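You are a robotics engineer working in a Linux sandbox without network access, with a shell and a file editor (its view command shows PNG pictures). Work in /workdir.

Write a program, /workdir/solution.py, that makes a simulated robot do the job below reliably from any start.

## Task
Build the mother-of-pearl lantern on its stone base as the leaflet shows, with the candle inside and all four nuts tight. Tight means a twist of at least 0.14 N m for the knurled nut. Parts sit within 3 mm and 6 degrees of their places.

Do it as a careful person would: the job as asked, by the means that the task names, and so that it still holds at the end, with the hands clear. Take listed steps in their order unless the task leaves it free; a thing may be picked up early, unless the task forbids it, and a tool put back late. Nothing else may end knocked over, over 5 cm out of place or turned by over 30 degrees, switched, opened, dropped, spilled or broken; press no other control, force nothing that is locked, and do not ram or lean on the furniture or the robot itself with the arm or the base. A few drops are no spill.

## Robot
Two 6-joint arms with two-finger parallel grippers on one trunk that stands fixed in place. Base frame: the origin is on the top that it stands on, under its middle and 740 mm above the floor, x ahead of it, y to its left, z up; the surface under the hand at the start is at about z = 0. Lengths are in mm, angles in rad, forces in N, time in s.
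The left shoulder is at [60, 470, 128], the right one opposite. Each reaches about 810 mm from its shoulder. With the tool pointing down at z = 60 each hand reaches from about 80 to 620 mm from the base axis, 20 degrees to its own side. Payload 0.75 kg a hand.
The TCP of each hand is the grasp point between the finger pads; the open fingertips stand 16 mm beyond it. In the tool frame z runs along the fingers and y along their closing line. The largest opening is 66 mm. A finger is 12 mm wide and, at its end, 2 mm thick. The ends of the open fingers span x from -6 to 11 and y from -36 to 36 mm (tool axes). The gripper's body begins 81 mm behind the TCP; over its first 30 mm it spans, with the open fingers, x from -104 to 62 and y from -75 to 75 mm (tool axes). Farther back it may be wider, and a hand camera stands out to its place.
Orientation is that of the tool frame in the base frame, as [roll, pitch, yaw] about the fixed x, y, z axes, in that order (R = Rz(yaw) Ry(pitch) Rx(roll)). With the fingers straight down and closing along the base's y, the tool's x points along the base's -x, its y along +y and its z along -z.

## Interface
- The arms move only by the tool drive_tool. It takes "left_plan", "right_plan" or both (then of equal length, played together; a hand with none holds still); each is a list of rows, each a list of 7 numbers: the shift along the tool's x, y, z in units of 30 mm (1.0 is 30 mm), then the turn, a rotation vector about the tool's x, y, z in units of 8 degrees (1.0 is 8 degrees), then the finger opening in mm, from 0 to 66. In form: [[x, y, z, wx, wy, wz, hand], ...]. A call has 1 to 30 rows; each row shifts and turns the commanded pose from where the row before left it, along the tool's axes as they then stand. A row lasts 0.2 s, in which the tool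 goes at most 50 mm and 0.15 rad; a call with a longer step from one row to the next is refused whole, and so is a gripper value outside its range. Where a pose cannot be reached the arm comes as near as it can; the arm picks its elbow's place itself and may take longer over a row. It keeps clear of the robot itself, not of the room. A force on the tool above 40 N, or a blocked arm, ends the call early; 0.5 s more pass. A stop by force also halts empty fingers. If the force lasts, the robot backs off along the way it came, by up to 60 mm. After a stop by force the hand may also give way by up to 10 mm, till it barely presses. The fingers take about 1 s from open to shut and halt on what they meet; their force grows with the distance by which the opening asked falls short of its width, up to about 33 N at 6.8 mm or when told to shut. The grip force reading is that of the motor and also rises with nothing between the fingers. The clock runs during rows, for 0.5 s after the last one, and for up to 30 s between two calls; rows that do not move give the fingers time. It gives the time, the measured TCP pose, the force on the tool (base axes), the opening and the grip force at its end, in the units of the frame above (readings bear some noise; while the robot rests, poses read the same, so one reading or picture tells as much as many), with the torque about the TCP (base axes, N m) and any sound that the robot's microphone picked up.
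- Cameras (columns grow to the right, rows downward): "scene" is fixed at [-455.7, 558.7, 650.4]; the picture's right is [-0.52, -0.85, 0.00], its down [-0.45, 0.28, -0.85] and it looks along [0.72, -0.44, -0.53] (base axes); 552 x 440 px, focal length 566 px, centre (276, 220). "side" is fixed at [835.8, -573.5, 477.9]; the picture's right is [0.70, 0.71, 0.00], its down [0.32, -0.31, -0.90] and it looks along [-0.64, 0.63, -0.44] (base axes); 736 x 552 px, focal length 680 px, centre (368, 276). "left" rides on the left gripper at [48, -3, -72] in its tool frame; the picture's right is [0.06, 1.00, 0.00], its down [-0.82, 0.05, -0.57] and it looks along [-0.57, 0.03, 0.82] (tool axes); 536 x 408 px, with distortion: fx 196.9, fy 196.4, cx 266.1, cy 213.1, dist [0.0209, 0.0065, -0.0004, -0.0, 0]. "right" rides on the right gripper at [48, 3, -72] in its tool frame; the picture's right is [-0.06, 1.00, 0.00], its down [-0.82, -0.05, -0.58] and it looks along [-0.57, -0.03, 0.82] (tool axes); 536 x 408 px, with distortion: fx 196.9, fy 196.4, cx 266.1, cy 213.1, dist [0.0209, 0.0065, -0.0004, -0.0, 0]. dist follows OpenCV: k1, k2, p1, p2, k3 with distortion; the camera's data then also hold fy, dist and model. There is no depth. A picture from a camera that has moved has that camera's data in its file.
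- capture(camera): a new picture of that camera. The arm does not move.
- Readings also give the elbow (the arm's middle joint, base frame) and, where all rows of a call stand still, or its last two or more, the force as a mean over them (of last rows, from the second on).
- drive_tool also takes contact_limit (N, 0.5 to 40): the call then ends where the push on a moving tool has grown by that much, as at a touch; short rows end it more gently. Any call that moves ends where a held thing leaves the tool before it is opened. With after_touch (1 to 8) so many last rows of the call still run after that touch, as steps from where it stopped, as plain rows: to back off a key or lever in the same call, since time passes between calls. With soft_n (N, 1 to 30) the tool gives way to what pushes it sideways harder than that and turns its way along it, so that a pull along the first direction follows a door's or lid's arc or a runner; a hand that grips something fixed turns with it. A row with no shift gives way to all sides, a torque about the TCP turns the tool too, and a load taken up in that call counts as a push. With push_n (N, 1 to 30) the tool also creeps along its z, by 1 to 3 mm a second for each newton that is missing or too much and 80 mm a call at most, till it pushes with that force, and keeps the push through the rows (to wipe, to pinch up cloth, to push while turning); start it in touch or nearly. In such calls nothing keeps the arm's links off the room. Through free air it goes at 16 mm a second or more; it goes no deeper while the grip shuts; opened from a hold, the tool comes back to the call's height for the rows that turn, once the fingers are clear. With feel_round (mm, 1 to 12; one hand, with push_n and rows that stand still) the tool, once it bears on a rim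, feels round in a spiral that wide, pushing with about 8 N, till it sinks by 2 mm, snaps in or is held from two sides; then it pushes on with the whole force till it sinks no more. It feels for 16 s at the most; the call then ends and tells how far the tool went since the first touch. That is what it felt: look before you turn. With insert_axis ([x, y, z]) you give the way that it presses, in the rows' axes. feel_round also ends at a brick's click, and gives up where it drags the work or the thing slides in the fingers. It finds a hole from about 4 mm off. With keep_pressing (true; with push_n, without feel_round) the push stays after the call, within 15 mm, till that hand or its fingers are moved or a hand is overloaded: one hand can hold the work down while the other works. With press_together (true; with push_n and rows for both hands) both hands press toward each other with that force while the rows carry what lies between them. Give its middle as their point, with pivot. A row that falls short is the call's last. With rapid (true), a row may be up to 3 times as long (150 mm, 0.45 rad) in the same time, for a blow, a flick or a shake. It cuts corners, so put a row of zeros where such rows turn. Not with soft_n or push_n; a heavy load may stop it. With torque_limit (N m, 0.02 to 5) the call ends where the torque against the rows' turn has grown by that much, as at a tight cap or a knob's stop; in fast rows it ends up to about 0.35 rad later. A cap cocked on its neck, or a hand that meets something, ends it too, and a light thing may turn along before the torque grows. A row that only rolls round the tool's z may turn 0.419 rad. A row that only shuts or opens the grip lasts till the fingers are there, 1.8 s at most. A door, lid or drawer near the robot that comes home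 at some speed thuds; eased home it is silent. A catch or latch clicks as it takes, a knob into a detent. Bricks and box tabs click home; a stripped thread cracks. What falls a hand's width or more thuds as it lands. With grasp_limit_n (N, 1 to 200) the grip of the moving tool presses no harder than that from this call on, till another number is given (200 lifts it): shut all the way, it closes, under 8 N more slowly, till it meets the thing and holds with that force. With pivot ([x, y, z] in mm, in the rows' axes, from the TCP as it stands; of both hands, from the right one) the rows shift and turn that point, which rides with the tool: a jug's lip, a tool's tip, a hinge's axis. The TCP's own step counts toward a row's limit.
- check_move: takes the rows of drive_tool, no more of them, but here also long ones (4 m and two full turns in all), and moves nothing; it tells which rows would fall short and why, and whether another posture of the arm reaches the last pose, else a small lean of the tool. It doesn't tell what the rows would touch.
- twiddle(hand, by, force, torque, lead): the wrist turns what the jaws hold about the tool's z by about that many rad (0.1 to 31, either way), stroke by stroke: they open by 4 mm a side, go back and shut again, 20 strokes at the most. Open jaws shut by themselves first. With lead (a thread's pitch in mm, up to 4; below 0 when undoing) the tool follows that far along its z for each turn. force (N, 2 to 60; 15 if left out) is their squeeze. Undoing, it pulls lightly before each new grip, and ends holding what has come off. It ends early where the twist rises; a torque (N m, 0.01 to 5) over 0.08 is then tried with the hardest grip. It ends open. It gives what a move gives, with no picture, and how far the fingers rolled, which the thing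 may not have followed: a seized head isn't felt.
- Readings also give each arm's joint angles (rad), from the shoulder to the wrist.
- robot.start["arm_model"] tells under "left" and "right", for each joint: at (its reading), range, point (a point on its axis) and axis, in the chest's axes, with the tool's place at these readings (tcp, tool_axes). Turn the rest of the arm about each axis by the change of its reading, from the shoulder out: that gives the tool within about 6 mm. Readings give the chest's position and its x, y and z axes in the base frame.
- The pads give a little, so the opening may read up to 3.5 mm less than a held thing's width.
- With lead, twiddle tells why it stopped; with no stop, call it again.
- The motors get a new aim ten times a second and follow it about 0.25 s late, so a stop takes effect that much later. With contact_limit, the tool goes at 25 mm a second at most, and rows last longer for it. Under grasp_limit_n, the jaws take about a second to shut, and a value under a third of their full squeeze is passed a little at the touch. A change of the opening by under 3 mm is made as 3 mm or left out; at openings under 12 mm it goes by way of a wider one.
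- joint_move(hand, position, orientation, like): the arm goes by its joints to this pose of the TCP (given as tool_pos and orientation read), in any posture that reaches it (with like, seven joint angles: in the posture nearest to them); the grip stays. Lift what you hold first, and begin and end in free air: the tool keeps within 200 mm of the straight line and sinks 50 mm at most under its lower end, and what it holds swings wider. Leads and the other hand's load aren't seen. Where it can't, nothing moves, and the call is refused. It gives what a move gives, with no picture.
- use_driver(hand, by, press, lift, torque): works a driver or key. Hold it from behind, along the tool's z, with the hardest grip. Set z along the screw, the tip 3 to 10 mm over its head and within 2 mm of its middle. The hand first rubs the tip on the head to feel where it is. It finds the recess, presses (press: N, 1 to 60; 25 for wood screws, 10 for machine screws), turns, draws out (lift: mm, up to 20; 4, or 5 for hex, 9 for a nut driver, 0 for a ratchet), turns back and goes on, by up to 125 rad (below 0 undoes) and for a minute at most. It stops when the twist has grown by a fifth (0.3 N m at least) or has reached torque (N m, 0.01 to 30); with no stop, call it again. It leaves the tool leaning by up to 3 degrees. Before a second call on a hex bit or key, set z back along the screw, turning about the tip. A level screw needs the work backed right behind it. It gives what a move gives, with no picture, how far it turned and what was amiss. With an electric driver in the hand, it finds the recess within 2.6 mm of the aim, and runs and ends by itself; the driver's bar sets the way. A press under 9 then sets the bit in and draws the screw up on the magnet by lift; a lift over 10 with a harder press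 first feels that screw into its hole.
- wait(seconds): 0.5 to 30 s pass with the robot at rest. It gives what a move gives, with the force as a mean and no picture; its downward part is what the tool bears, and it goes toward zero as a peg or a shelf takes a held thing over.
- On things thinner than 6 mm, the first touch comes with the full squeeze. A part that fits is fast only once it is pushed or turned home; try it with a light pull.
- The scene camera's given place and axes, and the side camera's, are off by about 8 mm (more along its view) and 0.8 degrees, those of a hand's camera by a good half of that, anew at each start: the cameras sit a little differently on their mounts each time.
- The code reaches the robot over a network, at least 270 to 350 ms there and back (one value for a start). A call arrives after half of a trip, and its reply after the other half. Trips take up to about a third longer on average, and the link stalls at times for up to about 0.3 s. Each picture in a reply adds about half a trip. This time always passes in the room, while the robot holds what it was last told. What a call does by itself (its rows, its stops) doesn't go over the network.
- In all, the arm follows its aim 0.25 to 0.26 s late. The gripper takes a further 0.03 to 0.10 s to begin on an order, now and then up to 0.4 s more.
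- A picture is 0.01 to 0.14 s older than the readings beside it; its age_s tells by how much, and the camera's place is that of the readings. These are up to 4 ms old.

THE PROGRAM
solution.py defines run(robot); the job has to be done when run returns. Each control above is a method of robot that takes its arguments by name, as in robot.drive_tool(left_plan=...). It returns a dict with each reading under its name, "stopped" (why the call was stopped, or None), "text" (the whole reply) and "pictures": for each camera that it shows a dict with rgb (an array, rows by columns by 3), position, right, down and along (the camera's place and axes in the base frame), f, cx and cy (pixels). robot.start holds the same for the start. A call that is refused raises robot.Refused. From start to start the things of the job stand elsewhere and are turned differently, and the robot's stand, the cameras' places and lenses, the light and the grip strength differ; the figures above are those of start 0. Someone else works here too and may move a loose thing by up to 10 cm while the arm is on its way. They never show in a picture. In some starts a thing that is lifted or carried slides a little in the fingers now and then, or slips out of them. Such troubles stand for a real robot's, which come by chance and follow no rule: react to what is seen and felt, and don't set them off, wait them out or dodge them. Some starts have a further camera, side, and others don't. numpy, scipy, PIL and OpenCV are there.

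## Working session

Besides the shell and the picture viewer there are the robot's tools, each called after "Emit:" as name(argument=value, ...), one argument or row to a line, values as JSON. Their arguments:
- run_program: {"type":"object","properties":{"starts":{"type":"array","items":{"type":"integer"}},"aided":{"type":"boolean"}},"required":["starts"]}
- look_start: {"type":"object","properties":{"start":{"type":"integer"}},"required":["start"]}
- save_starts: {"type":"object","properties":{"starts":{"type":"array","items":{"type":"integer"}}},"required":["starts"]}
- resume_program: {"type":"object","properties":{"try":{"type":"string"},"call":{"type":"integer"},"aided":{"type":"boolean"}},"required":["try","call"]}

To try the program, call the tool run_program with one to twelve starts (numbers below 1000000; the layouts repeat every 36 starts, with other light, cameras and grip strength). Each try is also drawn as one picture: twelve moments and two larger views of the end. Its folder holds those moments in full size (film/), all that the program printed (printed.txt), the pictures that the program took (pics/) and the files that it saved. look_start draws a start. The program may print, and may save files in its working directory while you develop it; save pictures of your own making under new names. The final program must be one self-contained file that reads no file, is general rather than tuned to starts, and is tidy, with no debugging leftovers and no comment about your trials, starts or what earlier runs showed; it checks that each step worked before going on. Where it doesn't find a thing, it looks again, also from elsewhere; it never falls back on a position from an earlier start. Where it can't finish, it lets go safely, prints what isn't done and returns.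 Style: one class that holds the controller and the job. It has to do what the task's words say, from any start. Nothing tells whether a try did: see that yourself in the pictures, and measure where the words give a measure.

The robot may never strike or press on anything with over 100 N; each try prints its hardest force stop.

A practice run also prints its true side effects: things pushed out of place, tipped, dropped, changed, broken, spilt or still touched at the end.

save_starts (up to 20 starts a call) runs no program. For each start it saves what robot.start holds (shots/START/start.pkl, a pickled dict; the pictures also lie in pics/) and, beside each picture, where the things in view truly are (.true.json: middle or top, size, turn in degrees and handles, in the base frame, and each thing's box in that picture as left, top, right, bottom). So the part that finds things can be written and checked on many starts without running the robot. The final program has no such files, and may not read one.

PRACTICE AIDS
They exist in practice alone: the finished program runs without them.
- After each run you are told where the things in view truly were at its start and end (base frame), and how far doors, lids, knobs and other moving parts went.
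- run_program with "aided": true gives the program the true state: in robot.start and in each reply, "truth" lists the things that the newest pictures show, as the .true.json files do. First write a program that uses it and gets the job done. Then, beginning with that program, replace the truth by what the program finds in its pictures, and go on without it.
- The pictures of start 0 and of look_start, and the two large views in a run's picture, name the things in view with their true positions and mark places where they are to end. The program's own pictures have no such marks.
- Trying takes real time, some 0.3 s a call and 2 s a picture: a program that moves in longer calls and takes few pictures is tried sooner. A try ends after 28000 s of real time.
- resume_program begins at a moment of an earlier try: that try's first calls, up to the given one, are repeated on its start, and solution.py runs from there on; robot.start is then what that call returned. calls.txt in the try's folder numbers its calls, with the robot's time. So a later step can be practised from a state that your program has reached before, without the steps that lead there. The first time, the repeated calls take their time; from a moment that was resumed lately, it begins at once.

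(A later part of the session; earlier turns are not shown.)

```bash
cd /workdir; cat src/a_geometry.py src/b_shapes.py
```

```text
"""Builds the mother-of-pearl lantern with two soft arms and their hand cameras.

One Kalman filter holds the errors of both arms and the poses of all things.
It is fed by matching the edges of simple solid models in the hand pictures.
Grasps are planned against the same models, and a part that one arm cannot
take all the way is set down for the other. Units are mm, rad, N and s.
"""
import itertools
from types import SimpleNamespace as Record

import cv2
import numpy as np
from numpy.linalg import inv, norm
from scipy.spatial import ConvexHull
from scipy.spatial.transform import Rotation

DEG = np.pi / 180


# ---------------------------------------------------------------- poses

def shift(x=0.0, y=0.0, z=0.0):
    pose = np.eye(4)
    pose[:3, 3] = x, y, z
    return pose


def spin(axis, angle):
    """A turn about the axis x (0), y (1) or z (2)."""
    i, j = (axis + 1) % 3, (axis + 2) % 3
    pose = np.eye(4)
    pose[i, i] = pose[j, j] = np.cos(angle)
    pose[j, i], pose[i, j] = np.sin(angle), -np.sin(angle)
    return pose


def motion(step):
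    """The pose for a shift and a rotation vector."""
    pose = shift(*step[:3])
    pose[:3, :3] = cv2.Rodrigues(np.array(step[3:], float))[0]
    return pose


def step_of(pose):
    return np.r_[pose[:3, 3], Rotation.from_matrix(pose[:3, :3]).as_rotvec()]


def carry(pose, points):
    return np.asarray(points, float) @ pose[:3, :3].T + pose[:3, 3]


def adjoint(pose):
    """Takes a small motion in the pose's own axes to the outer axes."""
    turn = pose[:3, :3]
    return np.block([[turn, np.cross(pose[:3, 3], turn.T).T], [np.zeros((3, 3)), turn]])


# ---------------------------------------------------------------- arms

SHOULDERS = {"left": np.array([60.0, 470.0, 128.0]), "right": np.array([60.0, -470.0, 128.0])}
JOINT_SIGNS = {"left": np.array([-1, 1, 1, -1, 1, -1]), "right": np.ones(6)}
CAMERA_MOUNTS = {"left": motion([47.9, -3.0, -71.1, -0.4908, -0.4618, 1.4584]),
                 "right": motion([47.9, 2.8, -72.1, -0.4692, -0.4986, 1.5752])}
UPPER_ARM, ELBOW_BEND = np.hypot(60, 300), np.arctan2(60, 300)
FOREARM, HAND = 300.0, 199.8
JOINT_AXES = (2, 1, 1, 2, 1, 2)
LINKS = (shift(), shift(60, 0, 300), shift(z=FOREARM), shift(), shift(), shift(z=HAND))
JOINT_LOW = np.array([-2.9, -1.5, 0.42, -2.0, 0.35, -2.95])
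JOINT_HIGH = np.array([2.9, 1.15, 2.85, 2.0, 2.12, 2.95])
ROW_UNITS = np.array([30, 30, 30, 8 * DEG, 8 * DEG, 8 * DEG])

# How far a joint's command has to lead it: a constant, a part per kg m of load, and the same two toward its travel.
LEADS = np.array([[0, 0, 2.5, 0], [-4.8, -24.6, 7.8, 13.9], [-4, 0, 8, 0],
                  [0, 0, 3.5, 0], [0, -60, 3.5, 0], [0, 0, 2.5, 0]]) * 1e-3
LEAD_SPREAD = np.diag([3e-3, 4e-3, 2e-3, 3e-3])


def chain(side, joints):
    """The frames of the six joints and, last, of the tool."""
    frames, pose = [], shift(*SHOULDERS[side])
    for axis, angle, link in zip(JOINT_AXES, joints, LINKS):
        frames.append(pose)
        pose = pose @ spin(axis, angle) @ link
    return frames + [pose]


def joints_for(side, tool, least_bend=0.0):
    """Joint angles for a tool pose; out of reach, the elbow comes out with its least bend."""
    wrist = tool[:3, 3] - HAND * tool[:3, 2] - SHOULDERS[side]
    cosine = (wrist @ wrist - UPPER_ARM ** 2 - FOREARM ** 2) / (2 * UPPER_ARM * FOREARM)
    bend = np.arccos(np.clip(cosine, -1, np.cos(least_bend)))
    waist = np.arctan2(wrist[1], wrist[0])
    shoulder = (np.arctan2(norm(wrist[:2]), wrist[2]) - ELBOW_BEND
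                - np.arctan2(FOREARM * np.sin(bend), UPPER_ARM + FOREARM * np.cos(bend)))
    rest = (spin(2, waist) @ spin(1, shoulder + bend + ELBOW_BEND))[:3, :3].T @ tool[:3, :3]
    return np.array([waist, shoulder, bend + ELBOW_BEND, np.arctan2(rest[1, 2], rest[0, 2]),
                     np.arccos(np.clip(rest[2, 2], -1, 1)), np.arctan2(rest[2, 1], -rest[2, 0])])


def room_to_limits(joints):
    return np.minimum(joints - JOINT_LOW, JOINT_HIGH - joints)


def joint_twists(frames):
    """The motion of the tool per radian of each joint, one column a joint."""
    axes = np.array([frame[:3, axis] for frame, axis in zip(frames, JOINT_AXES)])
    return np.hstack([np.cross([frame[:3, 3] for frame in frames[:6]], axes), axes]).T


def gravity_load(frames):
    """The arm's own weight about each joint, in kg m."""
    elbow, wrist, tool = frames[2][:3, 3], frames[4][:3, 3], frames[6]
    masses = np.array([1.0, 0.6, 0.3, 0.7])
    centres = np.array([elbow, (elbow + wrist) / 2, wrist, tool[:3, 3] - 110 * tool[:3, 2]])
    twists = joint_twists(frames)
    rise = twists[2][:, None] + np.outer(twists[3], centres[:, 1]) - np.outer(twists[4], centres[:, 0])
    beyond = np.arange(4) >= np.array([0, 0, 1, 2, 3, 3])[:, None]
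    return -(rise * beyond) @ masses / 1000


def lead_terms(side, joints, way):
    load = gravity_load(chain(side, joints))
    return np.c_[np.ones(6), load, way, way * abs(load)]


def raised(side, joints, rise, inward=0, ahead=0):
    """Joint angles that lift the tool, draw it in or put it ahead; where the reach ends, it is drawn in further."""
    change = shift(ahead - inward * np.cos(joints[0]), -inward * np.sin(joints[0]), rise)
    lifted = joints_for(side, change @ chain(side, joints)[6], JOINT_LOW[2] - ELBOW_BEND)
    return np.clip(lifted, JOINT_LOW, JOINT_HIGH) if rise or inward or ahead else joints


def stride_between(side, first, second):
    """The length of a move in mm; a turn counts as the way of a point 220 mm from its axis."""
    step = step_of(inv(chain(side, first)[6]) @ chain(side, second)[6])
    return max(norm(step[:3]), 220 * norm(step[3:]), 150 * abs(second - first).max())


def outward_pose(side, reach, azimuth, height, tilt, roll):
    """A tool pose about a shoulder; the angles (degrees) count toward the other arm."""
    mirror = 1 if side == "right" else -1
    return (shift(*SHOULDERS[side][:2]) @ spin(2, mirror * azimuth * DEG) @ shift(reach, 0, height)
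            @ spin(1, np.pi - tilt * DEG) @ spin(2, mirror * roll * DEG))


# Outward poses: from where a hand looks over the table, and where it waits.
SURVEY = [(440, 62, 280, 0, 0), (250, 100, 270, -10, 45), (330, 50, 270, -10, 0), (330, 50, 270, -10, -45),
          (450, 30, 270, 15, 0), (400, 0, 270, 0, 45), (330, 0, 270, -10, 45), (200, -5, 270, -10, 0)]
PARKED = (220, 0, 280, -5, 0)

# ---------------------------------------------------------------- shapes

# Each material's range of warmth (log of red over blue), redness (the share of
# it that lies between red and green) and light (log, against the table).
ANY, DARK, EBONY, WOOD, PINE, BRASS, WAX, SHELL, INLAY, PAPER, PRINT, TABLE = range(12)
COLOURS = {
    DARK: ((-0.25, 0.17), (-9.0, 9.0), (-4.0, -0.50)),
    EBONY: ((0.12, 0.90), (0.36, 1.20), (-4.0, -0.42)),
    WOOD: ((0.47, 1.50), (0.41, 0.64), (-1.3, 0.40)),
    PINE: ((0.21, 0.55), (0.22, 0.46), (-0.9, 0.50)),
    BRASS: ((0.48, 4.00), (0.11, 0.37), (-1.5, 0.65)),
    WAX: ((0.22, 1.15), (-0.15, 0.19), (-0.7, 0.80)),
    SHELL: ((-0.14, 0.42), (-9.0, 9.0), (-0.75, 0.85)),
    INLAY: ((0.38, 1.30), (0.39, 0.64), (-1.7, 0.05)),
    PAPER: ((0.00, 0.26), (-9.0, 9.0), (-0.75, 0.40)),
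    PRINT: ((-0.10, 1.30), (-9.0, 9.0), (-3.0, -0.70)),
    TABLE: ((-0.40, 0.20), (-9.0, 9.0), (-1.1, 0.50)),
}


def rectangle(length, width, x=0.0, y=0.0):
    return np.array([[-1, -1], [1, -1], [1, 1], [-1, 1]]) * [length / 2, width / 2] + [x, y]


def circle(radius, x=0.0, y=0.0, count=24):
    angles = np.arange(count) * 2 * np.pi / count
    return radius * np.c_[np.cos(angles), np.sin(angles)] + [x, y]


def level(outline, z):
    return np.c_[outline, np.full(len(outline), z)]


def lines(starts, ends):
    return [("edges", pair) for pair in np.stack([starts, ends], 1).astype(float)]


def loop(outline, z):
    return lines(level(outline, z), np.roll(level(outline, z), -1, 0))


def ring(radius, z, x=0.0, y=0.0):
    count = 24 if radius > 8 else 10
    return loop(circle(radius / np.cos(np.pi / count), x, y, count), z)


def solid(corners, material):
    """A convex body, with points along its rims."""
    corners = np.array(corners, float)
    planes = ConvexHull(corners).equations
    planes = planes[np.unique(planes.round(4) + 0.0, axis=0, return_index=True)[1]]
    touching = abs(corners @ planes[:, :3].T + planes[:, 3]) < 1e-3
    rims = [np.linspace(corners[i], corners[j], int(norm(corners[i] - corners[j]) / 5) + 2)
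            for i, j in itertools.combinations(range(len(corners)), 2) if (touching[i] & touching[j]).sum() > 1]
    centre = corners.mean(0)
    return [("solids", Record(corners=corners, planes=planes, material=material, centre=centre,
                              radius=norm(corners - centre, axis=1).max(),
                              rim=np.unique(np.vstack(rims).round(2), axis=0)))]


def prism(outline, bottom, top, material):
    return solid(np.vstack([level(outline, bottom), level(outline, top)]), material)


def block(outline, bottom, top, material):
    """A prism with all its edges."""
    return (prism(outline, bottom, top, material) + loop(outline, bottom) + loop(outline, top)
            + lines(level(outline, bottom), level(outline, top)))


def lathe(profile, material, x=0.0, y=0.0):
    """A convex turned part, from (radius, height) pairs."""
    count = 12 if max(profile)[0] > 5 else 6
    return (solid(np.vstack([level(circle(r, x, y, count), z) for r, z in profile]), material)
            + [("cones", (x, y, *low, *high)) for low, high in zip(profile, profile[1:])])


def shape(pieces, bevel=0.0, contrast=1.0):
    """A solid model; a bevel leaves it open by so much where the edges of its faces across y show."""
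    parts = {key: [value for kind, value in pieces if kind == key] for key in ("edges", "cones", "solids")}
    corners = np.vstack([piece.corners for piece in parts["solids"]])
    centre = (corners.min(0) + corners.max(0)) / 2
    return Record(edges=np.reshape(parts["edges"], (-1, 2, 3)), cones=parts["cones"], solids=parts["solids"],
                  bevel=bevel, contrast=contrast, corners=corners, centre=centre,
                  radius=norm(corners - centre, axis=1).max())


def outline_from(form, eye):
    """The edges of a shape, with the silhouettes of its round parts as seen from eye."""
    edges = [form.edges]
    for x, y, r0, z0, r1, z1 in form.cones:
        ratio = (r0 + (r1 - r0) * (eye[2] - z0) / (z1 - z0)) / (np.hypot(eye[0] - x, eye[1] - y) + 1e-6)
        if abs(ratio) < 1:
            for angle in np.arctan2(eye[1] - y, eye[0] - x) + np.arccos(ratio) * np.array([-1, 1]):
                c, s = np.cos(angle), np.sin(angle)
                edges.append([[[x + r0 * c, y + r0 * s, z0], [x + r1 * c, y + r1 * s, z1]]])
    return np.concatenate(edges)


DECK, ROD_TIP, RODS = 35.8, 153.5, rectangle(88, 88)


def base_shape():
    pieces = prism(rectangle(146, 146), 0, 24, DARK) + block(rectangle(124, 124), 24, DECK, WOOD) + ring(23.75, DECK)
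    for x, y in RODS:
        pieces += (loop(rectangle(23.3, 23.3, x, y), DECK) + ring(1.8, ROD_TIP, x, y)
                   + lathe([(2.9, DECK), (2.9, ROD_TIP - 1.4), (1.8, ROD_TIP)], BRASS, x, y))
    return shape(pieces)


def post_shape():
    side = level([[10.2, -10.2], [10.2, -3.7], [7, -3.7], [7, 3.7], [10.2, 3.7]], 0)
    grooved = np.vstack([carry(spin(2, k * np.pi / 2), side)[:, :2] for k in range(4)])
    square = rectangle(22, 22)
    return shape(prism(rectangle(21.6, 21.6), 0, 104, EBONY) + loop(grooved, 104) + ring(3.6, 104)
                 + [edge for k, edge in enumerate(loop(grooved * 1.06, 0)) if k % 5 in (0, 4)]
                 + lines(level(square, 0), level(square, 104)))


def frame_shape():
    pieces = block(rectangle(120, 120), 0, 10, WOOD) + ring(25.7, 10)
    return shape(pieces + [edge for x, y in RODS for edge in ring(3.55, 10, x, y)])


def leaflet_shape():
    """A board that leans back, on its props, with the two dark drawings of its bottom row."""
    def on_board(outline, depth):
        return carry(spin(1, 30 * DEG), np.c_[np.full(len(outline), depth), outline])

    board, drawings = rectangle(421, 301, 0, 155.5), [rectangle(68, 66.5, -125, 52), circle(31, 26, 52, 6)]
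    pieces = solid(np.vstack([on_board(board, 0), level(rectangle(190, 421, 100), 0)]), PAPER)
    for outline in drawings:
        pieces += solid(np.vstack([on_board(outline, -0.3), on_board(outline, 0)]), PRINT)
    for outline in (board, drawings[0]):
        pieces += lines(on_board(outline, -0.3), np.roll(on_board(outline, -0.3), -1, 0))
    return shape(pieces)


def finger_shape(sign):
    outer, inner = [(7.6, 3.2, 16), (17.8, 23.3, -33)], [(-1.1, -0.3, 16), (-20.7, 5.25, -35)]
    blade = outer + inner + [(-1.5, 3.2, 16), (-13, 23.3, -33), (7.6, -0.3, 16), (19, 5.25, -35)]
    knuckle = [(x, y, z) for y, z, xs in ((5.3, -35, (-21, 22)), (23, -33, (-16, 18)), (28, -43, (-22, 24)),
                                          (28, -57, (-24, 26)), (7, -57, (-27, 30)), (6.5, -45, (-27, 30))) for x in xs]
    outer, inner, blade, knuckle = (np.array(points) * [1, sign, 1] for points in (outer, inner, blade, knuckle))
    return shape(solid(blade, DARK) + solid(knuckle, DARK) + prism(rectangle(44, 22, 0, 18 * sign), -77, -57, DARK)
                 + lines([outer[0], inner[0]], [outer.mean(0), inner[1]]))


SHAPES = {
    "base": base_shape(),
    "leaflet": leaflet_shape(),
    "post rack": shape(block(rectangle(50, 220), 0, 12, PINE)
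                       + [peg for y in (-81, -27, 27, 81) for peg in prism(circle(3, 0, y, 4), 12, 38, PINE)]),
    "panel rack": shape(block(rectangle(92, 190), 0, 18, PINE)),
    "pane rack": shape(block(rectangle(92, 190), 0, 18, PINE)),
    "post": post_shape(),
    "panel": shape(block(rectangle(72, 3.8), 0, 40, INLAY), 0.3),
    "pane": shape(block(rectangle(71.6, 3.4), 0, 58, SHELL), 0.4, 0.8),
    "frame": frame_shape(),
    "cup": shape(lathe([(23, 0), (23, 20)], BRASS) + ring(23, 0) + ring(23, 20) + ring(19.1, 20)),
    "candle": shape(lathe([(18, 0), (18, 40)], WAX) + ring(18, 0) + ring(18, 40)),
    "cowl": shape(lathe([(24, 0), (24, 10)], WOOD) + lathe([(36, 10), (36, 12), (7, 30)], WOOD) + ring(36, 11)
                  + lathe([(6, 30), (9.2, 37), (7.6, 47.5), (4.7, 51)], EBONY) + ring(4.7, 51)),
    "nut": shape(lathe([(7, 0), (7, 9.6)], BRASS) + lathe([(11, 9.6), (11, 18.8), (5, 21.6)], BRASS)
                 + ring(7, 0) + ring(11, 9.6) + ring(11, 18.8), contrast=0.6),
}
FINISHED = shape(prism(rectangle(122, 122), 0, 165, ANY))
STAND = shape(prism(rectangle(140, 140), 0, 14, ANY))  # what the frame lies on at first
FINGERS = {sign: finger_shape(sign) for sign in (-1, 1)}
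PALM = shape(prism(rectangle(62, 150), -130, -76, DARK) + prism(rectangle(20, 20, 52), -110, -69, DARK)
             + prism(rectangle(70, 42, -69), -135, -88, DARK) + lathe([(35, -230), (35, -130)], DARK))
FOREARM_SHAPE = shape(lathe([(42, -FOREARM - 30), (42, 35)], DARK))
ELBOW_SHAPE = shape(prism(rectangle(110, 100, -30), -25, 25, DARK))

# What each rack holds: the kind of part, the pitch and the height of the part's foot.
RACKS = {"post rack": ("post", 54, 12), "panel rack": ("panel", 46, 5), "pane rack": ("pane", 46, 5)}
RACK_DEPTH = 13.0

# How a thing is searched for: its telling material and the turns (degrees) to begin with; a round thing has one.
QUARTER, HALF = (0, 22, 45, 68), range(0, 180, 20)
LOOKS = {"base": (WOOD, QUARTER), "leaflet": (PRINT, (-12, 0, 12)), "post rack": (PINE, HALF),
         "panel rack": (PINE, HALF), "pane rack": (PINE, HALF), "frame": (WOOD, QUARTER), "cowl": (WOOD, (0,)),
         "candle": (WAX, (0,)), "cup": (BRASS, (0,)), "nut": (BRASS, (0,)),
         "post": (EBONY, QUARTER), "panel": (INLAY, HALF), "pane": (SHELL, HALF)}


def lying(radius, length, slope=0.0):
    """A part on its side, its middle over the origin; the slope is that of its axis, up from the rim of its foot."""
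    return shift(-length / 2 * np.cos(slope), 0, radius * np.cos(slope)) @ spin(1, np.pi / 2 - slope)


# The ways in which a thing may rest on the table, each with its rank: how many quarter turns it is from upright.
# A part is set down in the last way of its rank.
RESTS = {kind: [(0, shift())] for kind in SHAPES} | {
    "frame": [(0, shift(z=14)), (0, shift())],
    "nut": [(0, shift()), (1, lying(7, 21.6, 22.6 * DEG)), (1, lying(11, 21.6)), (2, shift(z=21.6) @ spin(1, np.pi))],
    "cup": [(0, shift()), (1, lying(23, 20))],
    "candle": [(0, shift()), (1, lying(18, 40))],
    "post": [(0, shift()), (1, lying(11, 104))],
    "panel": [(0, shift()), (2, shift(0, 20, 2) @ spin(0, np.pi / 2))],
    "pane": [(0, shift()), (2, shift(0, 29, 2) @ spin(0, np.pi / 2))],
}
ON_END = {"panel": lying(36, 40), "pane": lying(36, 58)}


def rack_slots(kind):
    _, pitch, foot = RACKS[kind]
    return [shift(0, pitch * (k - 1.5), foot) for k in range(4)]


FIXTURES = shape(lathe([(50, 0), (50, 75)], DARK) + lathe([(30, 75), (30, 600)], DARK)
                 + [piece for x, y, _ in SHOULDERS.values()
                    for piece in lathe([(105, 0), (105, 25)], DARK, x, y) + lathe([(75, 25), (75, 130)], DARK, x, y)])
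GUARDS = shape([piece for x, y, _ in SHOULDERS.values() for piece in prism(circle(113, x, y), 0, 100, ANY)])

# The room, counted from the middle of the table: the table's half width and the face of the house on its right.
TABLE_SIDE, HOUSE = 620.0, -700.0
WALL = shape(prism(rectangle(900, 40, -30, HOUSE - 20), 0, 600, ANY))


def pack(scene):
    """The solids of (shape, pose) pairs, laid out for quick distances."""
    pieces = [Record(planes=piece.planes @ inv(pose), corners=carry(pose, piece.corners), rim=carry(pose, piece.rim))
              for form, pose in scene for piece in form.solids]
    planes, corners = [piece.planes for piece in pieces], [piece.corners for piece in pieces]
    return Record(pieces=pieces, planes=np.vstack(planes), corners=np.vstack(corners),
                  first_planes=np.cumsum([0, *map(len, planes)])[:-1],
                  first_corners=np.cumsum([0, *map(len, corners)])[:-1])


FOREARM_PACK, GUARD_PACK = pack([(FOREARM_SHAPE, shift())]), pack([(GUARDS, shift())])


def clearance(mover, pose, world, enough):
    """The gap between a pack in a pose and another pack, or a value of at least `enough`."""
    def heights(planes, place, points):
        planes = planes @ place
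        return planes[:, :3] @ points.T + planes[:, 3:]

    def parted(first, place, second):
        lowest = np.minimum.reduceat(heights(first.planes, place, second.corners), second.first_corners, 1)
        return np.maximum.reduceat(lowest, first.first_planes, 0)

    back = inv(pose)
    bounds = np.maximum(parted(mover, back, world), parted(world, pose, mover).T)
    for index in np.argsort(bounds, axis=None):
        i, j = divmod(index, bounds.shape[1])
        if bounds[i, j] >= enough or enough < -2:
            break
        own, other = mover.pieces[i], world.pieces[j]
        near = min(heights(own.planes, back, other.rim).max(0).min(), heights(other.planes, pose, own.rim).max(0).min())
        enough = min(enough, max(near, bounds[i, j]))
    return enough


# ---------------------------------------------------------------- the parts and their places

def grasps(point, width, tilts, gap=7.0, ahead=2.0, beyond=0.0, axes=shift()):
    """Ways to hold a part across its y: a place on the pads (ahead of and beyond the TCP) comes to a point of it."""
    return [Record(tool=axes @ shift(*point) @ spin(1, np.pi - tilt * DEG) @ shift(-ahead, 0, -beyond), width=width,
                   opening=min(width + 2 * gap, 66.0), cost=cost, give=0) for tilt, cost in tilts.items()]


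def turns_about_z(count):
    return [spin(2, k * 2 * np.pi / count) for k in range(count)]


POST_FOOT, POST_TOP, FRAME_TOP = 31.0, 135.0, 145.0
PLATES = ("panel", "pane")

# A nut: the height of its knurl, the thread's length and pitch, and the wrist's turn to either side in a stroke.
KNURL, THREAD, PITCH, STROKE = 14.0, 5.5, 1.0, 2.7
OUTWARD = 0.5  # a stretched arm gives way more easily inward, so a stroke begins with the wrist this far beyond the rod
LEAST_TWIST, AMPLE_TWIST = 0.18, 0.29  # N m as read: the wrist's friction comes on top of the 0.14 N m that are asked

# The tilts of the hand (degrees) that may be used on a part, each with its cost.
LEANING = {0: 0.3, 12: 0.0, 24: 0.4, 36: 1.5, -12: 1.0}
AWKWARD = {-24: 3.0, -12: 2.0, 0: 2.0, 12: 2.0, 24: 2.0, 36: 2.5, 48: 3.0}
TIPPING = {-132: 0.0, -60: 0.5, -45: 0.0, -30: 0.0, 30: 0.0, 45: 0.0, 60: 0.5, 90: 0.0, 132: 0.0}

# In the leaflet's order. Seats are in the base's frame; the gate is the height above a seat at which the part has to
# find an opening; the guide is the kind of part that forms that opening; a part may slide its last mm (drop) by itself.
PARTS = {
    "cup": Record(grasps=grasps((0, 0, 25), 46, {0: 0, -5: 0.2, 5: 0.2}), likes=turns_about_z(24),
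                  seats=[shift(z=30)], gate=5.8, guide=None, drop=0),
    "candle": Record(grasps=grasps((0, 0, 38), 36, {0: 0, -7: 0.2, 7: 0.1}), likes=turns_about_z(24),
                     seats=[shift(z=34)], gate=16, guide="cup", drop=0),
    "post": Record(grasps=grasps((0, 0, 91), 22, LEANING), likes=turns_about_z(4),
                   seats=[shift(x, y, POST_FOOT) for x, y in RODS], gate=ROD_TIP - POST_FOOT, guide=None, drop=0),
    "panel": Record(grasps=[grasp for tilt in (0, -6, 12, 24, 36, 48)
                            for grasp in grasps((min(tilt * 0.7, 12), 0, 42), 4, {tilt: abs(tilt) / 30}, 8)],
                    likes=turns_about_z(2), seats=[turn @ shift(0, 44, DECK) for turn in turns_about_z(4)],
                    gate=POST_TOP - DECK, guide="post", drop=48),
    "pane": Record(grasps=grasps((0, 0, 54), 4, LEANING, 8), likes=turns_about_z(2),
                   seats=[turn @ shift(0, 44, DECK + 40) for turn in turns_about_z(4)], gate=POST_TOP - DECK - 40,
                   guide="post", drop=0),
    "frame": Record(grasps=grasps((0, 42.6, 2.5), 35, {0: 0, 12: 0.3, 24: 1.0}, 7, 3, 15), likes=turns_about_z(4),
                    seats=[shift(z=POST_TOP)], gate=ROD_TIP - POST_TOP, guide=None, drop=0),
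    "nut": Record(grasps=grasps((0, 0, 22), 22, {0: 0}, ahead=0), likes=turns_about_z(24),
                  seats=[shift(x, y, FRAME_TOP) for x, y in RODS], gate=ROD_TIP - FRAME_TOP, guide=None, drop=0),
    "cowl": Record(grasps=grasps((0, 0, 34), 18.4, {0: 0, 12: 0.2, 24: 1.0}, 7, 1, 14), likes=turns_about_z(24),
                   seats=[shift(z=POST_TOP + 2.6)], gate=7.4, guide="frame", drop=0),
}

# Further grasps, for a part that stands where the usual ones do not get at it.
SPARE_GRASPS = {
    "cup": grasps((0, 0, 13), 46, AWKWARD, beyond=10),
    "candle": grasps((0, 0, 28), 36, AWKWARD, beyond=10),
    "post": grasps((0, 0, 98), 22, AWKWARD),
    "panel": [grasp for x in (-18, 0, 18) for grasp in grasps((x, 0, 32), 4, AWKWARD, 8, beyond=12)],
    "pane": [grasp for x in (-18, 0, 18) for grasp in grasps((x, 0, 48), 4, AWKWARD, 8, beyond=12)],
    "frame": grasps((0, 42.6, 3.5), 35, AWKWARD, 7, 3, 15),
    "nut": grasps((0, 0, 13), 22, AWKWARD | {60: 4.0}, beyond=10),
    "cowl": grasps((0, 0, 36), 18.4, AWKWARD, 7, 1, 14),
}

# Grasps by which a fallen part is turned on the table or tipped up; a plate goes by its edges onto its end first.
TIPPING_GRASPS = {
    "cup": grasps((0, 0, 11), 46, TIPPING, beyond=6),
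    "candle": grasps((0, 0, 24), 36, TIPPING, beyond=6),
    "post": grasps((0, 0, 72), 22, TIPPING, beyond=11),
    "nut": grasps((0, 0, 12), 22, TIPPING, beyond=11)
    + grasps((0, 0, 0), 21.6, {0: 1.0}, beyond=9, axes=shift(z=10.8) @ spin(0, np.pi / 2)),
} | {kind: grasps((-22, 0, height - 12), 4, {45: 0}, 8, beyond=6)
     + grasps((0, 0, 52), height, TIPPING, beyond=17, axes=inv(ON_END[kind]) @ spin(2, np.pi / 2))
     for kind, height in (("panel", 40), ("pane", 58))}
```

```bash
cd /workdir; cat src/c_pictures.py src/d_filter.py
```

```text
# ---------------------------------------------------------------- pictures

def camera_pose(picture):
    pose = shift(*picture["position"])
    u, _, v = np.linalg.svd(np.column_stack([picture["right"], picture["down"], picture["along"]]))
    pose[:3, :3] = u @ v
    return pose


def table_tones(tones, usual):
    """The tones of the bare table, given those of some pixels: the bright grey that is near its usual tones."""
    grey = tones[:, (abs(tones[0] - usual[0]) < 0.14) & (abs(tones[1] - usual[1]) < 0.1) & (tones[2] > 4.3)]
    return np.median(grey[:, grey[2] > np.percentile(grey[2], 90) - 0.6], 1) if grey.shape[1] > 500 else usual


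def develop(picture, usual):
    """Straightens a picture, brightens it if the table is dim, and rates each pixel's likeness to each material."""
    lens = np.array([[picture["f"], 0, picture["cx"]], [0, picture.get("fy", picture["f"]), picture["cy"]], [0, 0, 1]])
    height, width = picture["rgb"].shape[:2]
    u, v = cv2.initUndistortRectifyMap(lens, np.array(picture.get("dist", [0] * 5), float), None, lens,
                                       (width, height), cv2.CV_32FC1)
    rgb = cv2.remap(np.asarray(picture["rgb"], np.float32), u, v, cv2.INTER_CUBIC, borderMode=cv2.BORDER_REPLICATE)
    red, green, blue = cv2.split(np.log(np.maximum(cv2.GaussianBlur(rgb, (0, 0), 0.7), 0) + 8))
    tones = np.stack([red - blue, red - green, green])
    rows, columns = np.ogrid[:height, :width]
    slopes = camera_pose(picture)[2, :3] @ inv(lens)
    table = table_tones(tones[:, slopes[0] * columns + slopes[1] * rows + slopes[2] < -0.2], usual)  # not the sky
    warmth, red_part, light = (tone - float(middle) for tone, middle in zip(tones, table))
    tones = warmth, red_part / np.maximum(warmth, 0.1), light
    likeness = np.zeros((len(COLOURS) + 1, height, width), np.float32)
    # Where red is cut off, a thing looks less warm and less red than it is.
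    glare = np.clip((rgb[:, :, 0] - 240) / 10, 0, 1)
    for material, ranges in COLOURS.items():
        inside = [np.minimum(tone - low + glare * loss * max(low, 0), high - tone) / soft
                  for tone, (low, high), soft, loss in zip(tones, ranges, (0.16, 0.08, 0.3), (0.4, 1.0, 0))]
        likeness[material] = np.clip(np.minimum.reduce(inside) + 0.5, 0, 1)
    rgb *= np.exp(max(5.1 - float(table[2]), 0))
    return Record(rgb=rgb, likeness=likeness, valid=(u > 1) & (u < width - 2) & (v > 3) & (v < height - 2),
                  focal=lens.diagonal()[:2], centre=lens[:2, 2], size=np.array([width, height]), table=table)


def project(view, points):
    return view.centre + view.focal * points[..., :2] / np.maximum(points[..., 2:], 1e-3)


def pixel(view, places):
    """Row and column indices of picture places, kept within the picture."""
    index = np.clip(np.rint(places), 0, view.size - 1).astype(int)
    return index[..., 1], index[..., 0]


def cast(view, places, scene):
    """Depth and material of what (shape, pose in the camera) pairs show at picture places."""
    rays = np.c_[(places - view.centre) / view.focal, np.ones(len(places))]
    units = rays / norm(rays, axis=1, keepdims=True)
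    depth, material = np.full(len(rays), np.inf), np.full(len(rays), ANY)
    for form, pose in scene:
        eye = -pose[:3, 3] @ pose[:3, :3]
        for piece in form.solids:
            towards = pose[:3, :3] @ (piece.centre - eye)
            clear = towards @ towards - piece.radius ** 2
            near = np.flatnonzero(units @ towards > (np.sqrt(clear) if clear > 0 else -np.inf))
            if len(near):
                slope = piece.planes[:, :3] @ (rays[near] @ pose[:3, :3]).T
                slope[abs(slope) < 1e-9] = 1e-9
                cross = -(piece.planes[:, :3] @ eye + piece.planes[:, 3])[:, None] / slope
                enter, leave = np.where(slope < 0, cross, -1e9).max(0), np.where(slope > 0, cross, 1e9).min(0)
                hit = (enter > 0) & (enter < leave) & (enter < depth[near])
                depth[near[hit]], material[near[hit]] = enter[hit], piece.material
    return depth, material


def paint(view, scene, canvas, origin=(0, 0), scale=1.0):
    """Draws the materials of (shape, pose in the camera) pairs, later ones on top."""
    for form, pose in scene:
        for piece in form.solids:
            corners = carry(pose, piece.corners)
            if corners[:, 2].min() < 5:
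                corners = carry(pose, piece.rim)
                corners = corners[corners[:, 2] > 5]
            if len(corners) > 2:
                hull = cv2.convexHull(np.rint((project(view, corners) - origin) * scale * 16).astype(np.int32))
                cv2.fillConvexPoly(canvas, hull, int(piece.material), cv2.LINE_8, 4)
    return canvas


def edge_samples(view, form, pose):
    """Points along a shape's edges, some 5 pixels apart: their places, normals, weights and play by a bevel."""
    edges = carry(pose, outline_from(form, inv(pose)[:3, 3]))
    span = edges[:, 1] - edges[:, 0]
    counts = np.clip(norm(span, axis=1) * view.focal[0] / np.maximum(edges[:, :, 2].mean(1), 30) / 5, 1, 40).astype(int)
    which = np.repeat(np.arange(len(edges)), counts)
    share = (np.arange(len(which)) - np.repeat(np.cumsum(counts) - counts, counts) + 0.5) / counts[which]
    points = edges[which, 0] + share[:, None] * span[which]
    places = project(view, points)
    along = (project(view, points + 0.01 * span[which] / counts[which, None]) - places) * 100
    length = norm(along, axis=1) + 1e-9
    keep = ((points[:, 2] > 15) & (length > 0.5) & (places > 2).all(1) & (places < view.size - 3).all(1)
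            & view.valid[pixel(view, places)])
    normals = np.c_[-along[:, 1], along[:, 0]] / length[:, None]
    plays = form.bevel * np.outer(np.sign((points - pose[:3, 3]) @ pose[:3, 1]), pose[:3, 1])
    return points[keep], places[keep], normals[keep], np.minimum(length[keep] / 5, 1), plays[keep]


def edge_candidates(view, places, normals, sides, reach):
    """Offsets and merits of the likeliest edges across each sample, given the materials on its two sides."""
    steps = np.arange(-reach - 3, reach + 3.1, 0.5)
    across = places[:, None] + steps[:, None] * normals[:, None]
    profile = 0
    for aside in (-1.3, 0, 1.3):
        where = (across + aside * normals[:, None, ::-1] * [1, -1]).astype(np.float32)
        profile = profile + cv2.remap(view.rgb, where, None, cv2.INTER_CUBIC, borderMode=cv2.BORDER_REPLICATE) / 3
    slope = norm(cv2.filter2D(profile, -1, np.array([[-0.1, -0.35, -0.5, 0, 0.5, 0.35, 0.1]]) * 2 / 3), axis=2)
    index = pixel(view, across)
    before, after = (view.likeness[(side[:, None], *index)] for side in sides)
    unlike_table = (sides != SHELL)[:, :, None]
    fit_before = np.where(sides[0][:, None] == ANY, 1 - after * unlike_table[1], before)[:, :-8]
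    fit_after = np.where(sides[1][:, None] == ANY, 1 - before * unlike_table[0], after)[:, 8:]
    left, middle, right = slope[:, 3:-5], slope[:, 4:-4], slope[:, 5:-3]
    merit = ((middle > left) & (middle >= right)) * view.valid[index][:, 4:-4] * middle ** 2 / (middle ** 2 + 12 ** 2)
    merit = merit * (0.3 + 0.7 * fit_before) * (0.3 + 0.7 * fit_after)
    offsets = steps[4:-4] + 0.25 * np.clip((left - right) / (left - 2 * middle + right - 1e-6), -1, 1)
    best = np.argsort(-merit, axis=1)[:, :3 + int(reach) // 5]
    return np.take_along_axis(offsets, best, 1), np.take_along_axis(merit, best, 1)


def settle_edges(edges, guess, blurs):
    """Moves an estimate (in units of its own spread) to where the edges agree; gives it with its worth."""
    for blur in blurs:
        miss = edges.offsets - (edges.gain @ guess)[:, None]
        votes = edges.merits * np.exp(-0.5 * (miss / blur) ** 2)
        total = votes.sum(1) + 0.12
        weight = edges.weights / total / max(blur, 0.8) ** 2
        certainty = np.eye(len(guess)) + edges.gain.T @ (edges.gain * (weight * votes.sum(1))[:, None])
        guess = guess + np.linalg.solve(certainty, edges.gain.T @ (weight * (votes * miss).sum(1)) - guess)
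    return Record(guess=guess, certainty=certainty, support=votes.max(1),
                  worth=edges.weights @ np.log(total) - 0.5 * guess @ guess)


def match_edges(edges, spread, rng):
    """The best agreement of the edges within the estimate's spread (in pixels)."""
    starts = np.zeros((1, edges.gain.shape[1]))
    blur = float(np.clip(spread / 3, 1.2, 3.5))
    if spread > 1.2:
        _, sizes, ways = np.linalg.svd(edges.gain, full_matrices=False)
        ways = ways[:max(1, (sizes / np.sqrt(len(edges.gain)) > blur / 3).sum())]
        trials = rng.normal(0, 1.3, (600, len(ways))) @ ways
        some = slice(None, None, len(edges.gain) // 150 + 1)
        miss = edges.offsets[some] - (trials @ edges.gain[some].T)[:, :, None]
        worth = np.log((edges.merits[some] * np.exp(-0.5 * (miss / blur) ** 2)).max(2) + 0.12) @ edges.weights[some]
        starts = np.vstack([starts, trials[np.argsort(0.3 * (trials ** 2).sum(1) - worth)[:5]]])
    return max((settle_edges(edges, start, np.geomspace(blur, 0.7, 9)) for start in starts), key=lambda fit: fit.worth)


BORDER = 60


def unexplained(view, scene):
    """At half size and with a border: how much each pixel speaks for each material, and where nothing known is."""
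    size = tuple(view.size // 2)
    drawn = paint(view, scene, np.zeros(size[::-1], np.uint8), 0.5, 0.5)
    free = (cv2.dilate(drawn, np.ones((3, 3))) == 0) & view.valid[::2, ::2]
    evidence = np.array([1.6 * cv2.resize(layer, size, interpolation=cv2.INTER_AREA) - 0.6 for layer in view.likeness])
    return np.pad(evidence * free, ((0, 0), (BORDER, BORDER), (BORDER, BORDER))), np.pad(free, BORDER)


def rate_pose(view, search, pose):
    """How well a thing in a pose covers its materials, with bare table around it; up to 1."""
    pose = search.to_camera @ pose
    places = project(view, carry(pose, search.corners)) / 2 + BORDER
    left, top = np.clip(places.min(0) - 4, 0, np.array(search.free.shape[::-1]) - 1).astype(int)
    right, bottom = np.clip(places.max(0) + 6, (left + 1, top + 1), search.free.shape[::-1]).astype(int)
    drawn = paint(view, [(form, pose @ slot) for form, slot in search.members],
                  np.zeros((bottom - top, right - left), np.uint8), (np.array([left, top]) - BORDER) * 2 + 0.5, 0.5)
    window, free = search.evidence[:, top:bottom, left:right], search.free[top:bottom, left:right]
    sums = np.bincount(drawn.ravel(), np.take_along_axis(window, drawn[None], 0).ravel(), len(window))
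    counts = np.bincount(drawn[free], minlength=len(window))
    counts[search.telling] = np.count_nonzero(drawn == search.telling)
    if counts[search.telling] < 6:
        return -1.0
    roots = np.sqrt(counts[1:])
    around = (cv2.dilate(drawn, np.ones((7, 7))) > 0) & (cv2.dilate(drawn, np.ones((3, 3))) == 0)
    bare = window[TABLE][around].sum() / max(around.sum(), 1)
    return (sums[1:] / np.maximum(roots, 1)).sum() / roots.sum() - 0.45 * (1 - bare)


def best_poses(view, search, rest, turns):
    """The best rated poses of a thing that rests on the table in a given way."""
    def pose_at(place):
        return shift(*place[:2]) @ spin(2, place[2]) @ rest

    def climb(place, worth):
        stride = np.array([grid / 2, grid / 2, 7 * DEG])
        while stride[0] > 1:
            tries = [place + sign * step for step in np.diag(stride)[:3 if len(turns) > 1 else 2] for sign in (-1, 1)]
            rates = [rate_pose(view, search, pose_at(other)) for other in tries]
            if max(rates) > worth + 1e-3:
                worth, place = max(rates), tries[int(np.argmax(rates))]
            else:
                stride = stride / 2
        return worth, pose_at(place)

    form = search.members[0][0]
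    mark = max((piece for piece in form.solids if piece.material == search.telling), key=lambda piece: piece.radius)
    grid = float(np.clip(mark.radius / 3, 7, 22))
    spots = np.mgrid[-90:680:grid, search.sides[0]:search.sides[1]:grid].reshape(2, -1).T
    marks = carry(search.to_camera, level(spots, carry(rest, mark.centre)[2]))
    rows, columns = pixel(view, project(view, marks))
    smooth = cv2.blur(np.maximum(search.evidence[search.telling], 0), (int(grid / 2) | 1,) * 2)
    inside = (rows % (view.size[1] - 1) > 0) & (columns % (view.size[0] - 1) > 0)
    near = (marks[:, 2] > 60) & (norm(marks, axis=1) < 600)
    spots = spots[inside & near & (smooth[rows // 2 + BORDER, columns // 2 + BORDER] > 0.3)]
    seeds = np.reshape([(*(spot - carry(spin(2, turn) @ rest, mark.centre)[:2]), turn)
                        for spot in spots for turn in turns], (-1, 3))
    rates = np.array([rate_pose(view, search, pose_at(seed)) for seed in seeds])
    found = []
    while len(found) < 4 and len(seeds) and rates.max() > 0.05:
        seed = seeds[rates.argmax()]
        found.append(climb(seed, rates.max()))
        rates[norm(seeds[:, :2] - seed[:2], axis=1) < 1.5 * grid] = -1
    return found

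# ---------------------------------------------------------------- the robot and its job

# An arm's errors: its camera's mount and, for each joint, a fixed offset, flex under load and a passing part.
MOUNT, OFFSET, FLEX, WANDER = slice(0, 6), slice(6, 12), slice(12, 18), slice(18, 24)
ARM_SPREAD = np.r_[[5.0] * 3, [0.6 * DEG] * 3, np.array([0.6, 1.0, 1.5, 2.5, 2.5, 2.5]) * DEG,
                   np.array([0, 2.0, 3.5, 12.0, 12.0, 0]) * DEG, np.array([0.6, 0.8, 1.0, 1.5, 1.5, 1.5]) * 1e-3]
LEAST_SHARE = 0.25  # of a thing's edges that a picture has to show for it to count
PATIENCE = 40  # steps without progress before the job is given up; a setback counts three
Trouble = RuntimeError  # raised by a step that did not work


class LanternBuilder:
    """Controls both arms and builds the lantern."""

    def __init__(self, robot):
        self.robot = robot
        self.reading = robot.start
        self.rng = np.random.default_rng(0)
        self.covariance = np.zeros((0, 0))
        self.bodies, self.stands, self.setbacks = [], [], 0
        self.middle, self.middle_doubt = 0.0, 100.0  # of the table along y; the stone base stands there at first
        self.arms = {side: self.new_arm(side) for side in SHOULDERS}
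        for kind in LOOKS:
            for _ in PARTS[kind].seats if kind in PARTS else [None]:
                self.new_body(kind)
        self.base = self.all("base")[0]
        for kind, (held, _, _) in RACKS.items():
            for part, slot in zip(self.all(held), rack_slots(kind)):
                part.parent, part.local = self.all(kind)[0], slot
                self.covariance[part.states, part.states] = np.square([0.5, 0.5, 0.1, 0.5 * DEG, 0.3 * DEG, 0.5 * DEG])

    # ---- what is known about the arms and the things

    def new_states(self, spread):
        first = len(self.covariance)
        self.covariance = np.pad(self.covariance, (0, len(spread)))
        states = np.arange(first, first + len(spread))
        self.covariance[states, states] = np.square(spread)
        return states

    def new_arm(self, side):
        joints, table = self.read_joints(side), (0.1, 0.03, 5.2)
        for _ in range(3):
            table = develop(self.reading["pictures"][side], table).table
        return Record(
            kind="arm", side=side, mount=CAMERA_MOUNTS[side], table=table,  # the tones in which its camera shows that
            states=self.new_states(ARM_SPREAD), errors=np.zeros(len(ARM_SPREAD)),
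            joints=joints, looked_from=joints,  # as read now, and at the last picture
            goal=joints, beyond=np.zeros(6), aim=None,  # where the joints should go, a correction, and their command
            way=np.zeros(6), travelled=[],  # the direction in which each joint last went, and those that went far
            leads=LEADS.copy(), lead_doubt=np.array([LEAD_SPREAD ** 2] * 6),
            opening=66.0, grip=66.0, held=None,  # the opening as read and as asked, and the part between the fingers
            parked=False, clear_above=0.0)  # the height at which the hand is out from among the things

    def new_body(self, kind):
        self.bodies.append(Record(
            kind=kind, form=SHAPES[kind], states=self.new_states(np.zeros(6)),
            name=f"{kind} {len(self.all(kind)) + 1}",  # DEV
            parent=None, local=None, last=None,  # what carries it, its pose on that, and its pose when it was lost
            share=None, group_share=None,  # how much of its edges the last picture showed, and with its load
            seat=None, gate=0.0, rank=0, slack=False,  # how it rests; a slack nut is on its rod but not yet tight
            width=0, regrip=False, handled=0, tried=[]))

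    def read_joints(self, side):
        return np.delete(self.reading[side + "_joint angles"], 2) * JOINT_SIGNS[side]

    @staticmethod
    def joint_errors(arm, joints):
        return arm.errors[OFFSET] + arm.errors[WANDER] + arm.errors[FLEX] * gravity_load(chain(arm.side, joints))

    def hand_pose(self, arm, joints):
        return chain(arm.side, joints + self.joint_errors(arm, joints))[6]

    def pose(self, thing):
        """The true pose of a hand or a body, as far as it is known."""
        if thing is None:
            return np.eye(4)
        if thing.kind == "arm":
            return self.hand_pose(thing, thing.joints)
        return self.pose(thing.parent) @ thing.local

    def camera(self, arm):
        return self.pose(arm) @ arm.mount @ motion(arm.errors[MOUNT])

    def sensitivity(self, thing):
        """How a hand or a body moves with each of the filter's states."""
        rows = np.zeros((6, len(self.covariance)))
        if thing is not None and thing.kind == "arm":
            frames = chain(thing.side, thing.joints)
            rows[:, thing.states[OFFSET]] = rows[:, thing.states[WANDER]] = twists = joint_twists(frames)
            rows[:, thing.states[FLEX]] = twists * gravity_load(frames)
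        elif thing is not None:
            rows += self.sensitivity(thing.parent)
            rows[:, thing.states] = adjoint(self.pose(thing))
        return rows

    def locate(self, body, parent, pose, spread, axes=None):
        """Starts a body's estimate afresh; the spread (mm and degrees) is along the axes of a given pose."""
        body.parent, body.local = parent, inv(self.pose(parent)) @ pose
        self.covariance[body.states, :] = self.covariance[:, body.states] = 0
        self.loosen(body, spread, axes)

    def loosen(self, body, spread, axes=None):
        pose = self.pose(body)
        axes = shift(*carry(pose, body.form.centre)) if axes is None else axes
        root = adjoint(inv(pose) @ axes) * np.multiply(spread, [1, 1, 1, DEG, DEG, DEG])
        self.covariance[np.ix_(body.states, body.states)] += root @ root.T

    def is_known(self, thing):
        return thing is None or thing.kind == "arm" or (thing.local is not None and self.is_known(thing.parent))

    def known(self):
        return [body for body in self.bodies if self.is_known(body)]

    def belief(self):
        return (self.covariance.copy(), [arm.errors for arm in self.arms.values()],
                [(body.parent, body.local) for body in self.bodies])

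    def believe(self, belief, correction=None):
        """Goes back to an earlier belief, with a correction of all states."""
        self.covariance = belief[0].copy()
        correction = np.zeros(len(self.covariance)) if correction is None else correction
        for arm, errors in zip(self.arms.values(), belief[1]):
            arm.errors = errors + correction[arm.states]
        for body, (parent, local) in zip(self.bodies, belief[2]):
            body.parent, body.local = parent, None if local is None else local @ motion(correction[body.states])

    def age(self, arm):
        """Forgets the arm's passing errors as it moves on."""
        keep = 0.95 * np.exp(-norm(arm.joints - arm.looked_from) / 0.6)
        states = arm.states[WANDER]
        arm.errors = np.r_[arm.errors[:WANDER.start], keep * arm.errors[WANDER]]
        self.covariance[states, :] *= keep
        self.covariance[:, states] *= keep
        self.covariance[states, states] += (1 - keep ** 2) * ARM_SPREAD[WANDER] ** 2
        arm.looked_from = arm.joints

    # ---- seeing

    @staticmethod
    def fingers(arm, opening=None):
        """The fingers, as bodies that ride on the hand."""
        half = (arm.opening if opening is None else opening) / 2
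        return [Record(kind="finger", form=FINGERS[sign], parent=arm, local=shift(y=sign * half)) for sign in FINGERS]

    def other(self, arm):
        return next(other for other in self.arms.values() if other is not arm)

    def limb(self, arm):
        """An arm from its elbow on, as bodies."""
        forearm = Record(kind="forearm", form=FOREARM_SHAPE, parent=None, local=chain(arm.side, arm.joints)[3])
        return [forearm, Record(kind="palm", form=PALM, parent=arm, local=shift())] + self.fingers(arm)

    def in_sight(self, view):
        return self.known() + self.limb(self.other(view.arm)) + self.fingers(view.arm)

    def scene(self, view, bodies):
        to_camera = inv(self.camera(view.arm))
        return [(body.form, to_camera @ self.pose(body)) for body in bodies]

    def measure(self, view, bodies, roots):
        """The bodies' visible edges, their candidates in the picture and how they move with the estimate."""
        samples = [edge_samples(view, form, pose) for form, pose in self.scene(view, bodies)]
        owner = np.repeat(np.arange(len(bodies)), [len(sample[0]) for sample in samples])
        points, places, normals, weights, plays = (np.concatenate(column) for column in zip(*samples))
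        depth, material = cast(view, np.vstack([places, places - 2 * normals, places + 2 * normals]),
                               self.scene(view, self.in_sight(view)))
        depth, sides = depth.reshape(3, -1), material.reshape(3, -1)[1:]
        seen = (depth[0] > points[:, 2] - 1) & (depth[1:].min(0) > points[:, 2] - 25)
        if weights[seen].sum() < 3:
            return None
        owner, points, places, normals, weights = (a[seen] for a in (owner, points, places, normals, weights))
        pull = normals * view.focal / points[:, 2:]
        pull = np.c_[pull, -(pull * points[:, :2]).sum(1) / points[:, 2]]
        gain = np.einsum("ni,nik->nk", np.c_[pull, np.cross(points, pull)], roots[owner])
        gain = np.c_[gain, (pull * plays[seen]).sum(1)]
        return Record(owner=owner, places=places, normals=normals, sides=sides[:, seen], weights=weights, gain=gain,
                      spread=float(np.percentile(norm(gain, axis=1), 90)))

    def fit(self, view, bodies):
        """Corrects the estimate by the bodies' edges, if enough of them are found.

        Gives the share of the expected edges that was found, or None where too few are in view.
        """
        arm, before = view.arm, self.belief()
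        camera = self.camera(arm)
        own = self.sensitivity(arm)
        own[:, arm.states[MOUNT]] = adjoint(camera)
        relative = np.vstack([adjoint(inv(camera)) @ (self.sensitivity(arm if body.kind == "finger" else body) - own)
                              for body in bodies])
        sizes, ways = np.linalg.eigh(relative @ self.covariance @ relative.T)
        sizes, ways = np.sqrt(sizes[sizes > 1e-9]), ways[:, sizes > 1e-9]
        roots, spill = (ways * sizes).reshape(len(bodies), 6, -1), self.covariance @ relative.T @ ways / sizes
        guess = np.zeros(len(sizes) + 1)
        for body in bodies:
            body.share = None
        for attempt in range(4):
            edges = self.measure(view, bodies, roots)
            if edges is None:
                self.believe(before)
                return None
            reach = min(int(3 * edges.spread) + 3, 36) if attempt == 0 else 4
            edges.offsets, edges.merits = edge_candidates(view, edges.places, edges.normals, edges.sides, reach)
            edges.offsets += (edges.gain[:, :-1] @ guess[:-1])[:, None]
            match = (settle_edges(edges, guess, np.geomspace(1.5, 0.7, 6)) if attempt
                     else match_edges(edges, edges.spread, self.rng))
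            moved, guess = abs(edges.gain @ (match.guess - guess)).max(), match.guess
            self.believe(before, spill @ guess[:-1])
            if moved < 1.2:
                break
        support = match.support / np.array([body.form.contrast for body in bodies])[edges.owner]
        share = edges.weights @ support / edges.weights.sum()
        for index, body in enumerate(bodies):
            weights = edges.weights * (edges.owner == index)
            body.share = weights @ support / weights.sum() if weights.sum() > 3 else None
        self.trace(view, bodies, edges, match, share)  # DEV
        if share < LEAST_SHARE:
            self.believe(before)
        else:
            self.covariance -= spill @ (np.eye(len(sizes)) - inv(match.certainty)[:-1, :-1]) @ spill.T
            self.covariance = (self.covariance + self.covariance.T) / 2
        return share
```

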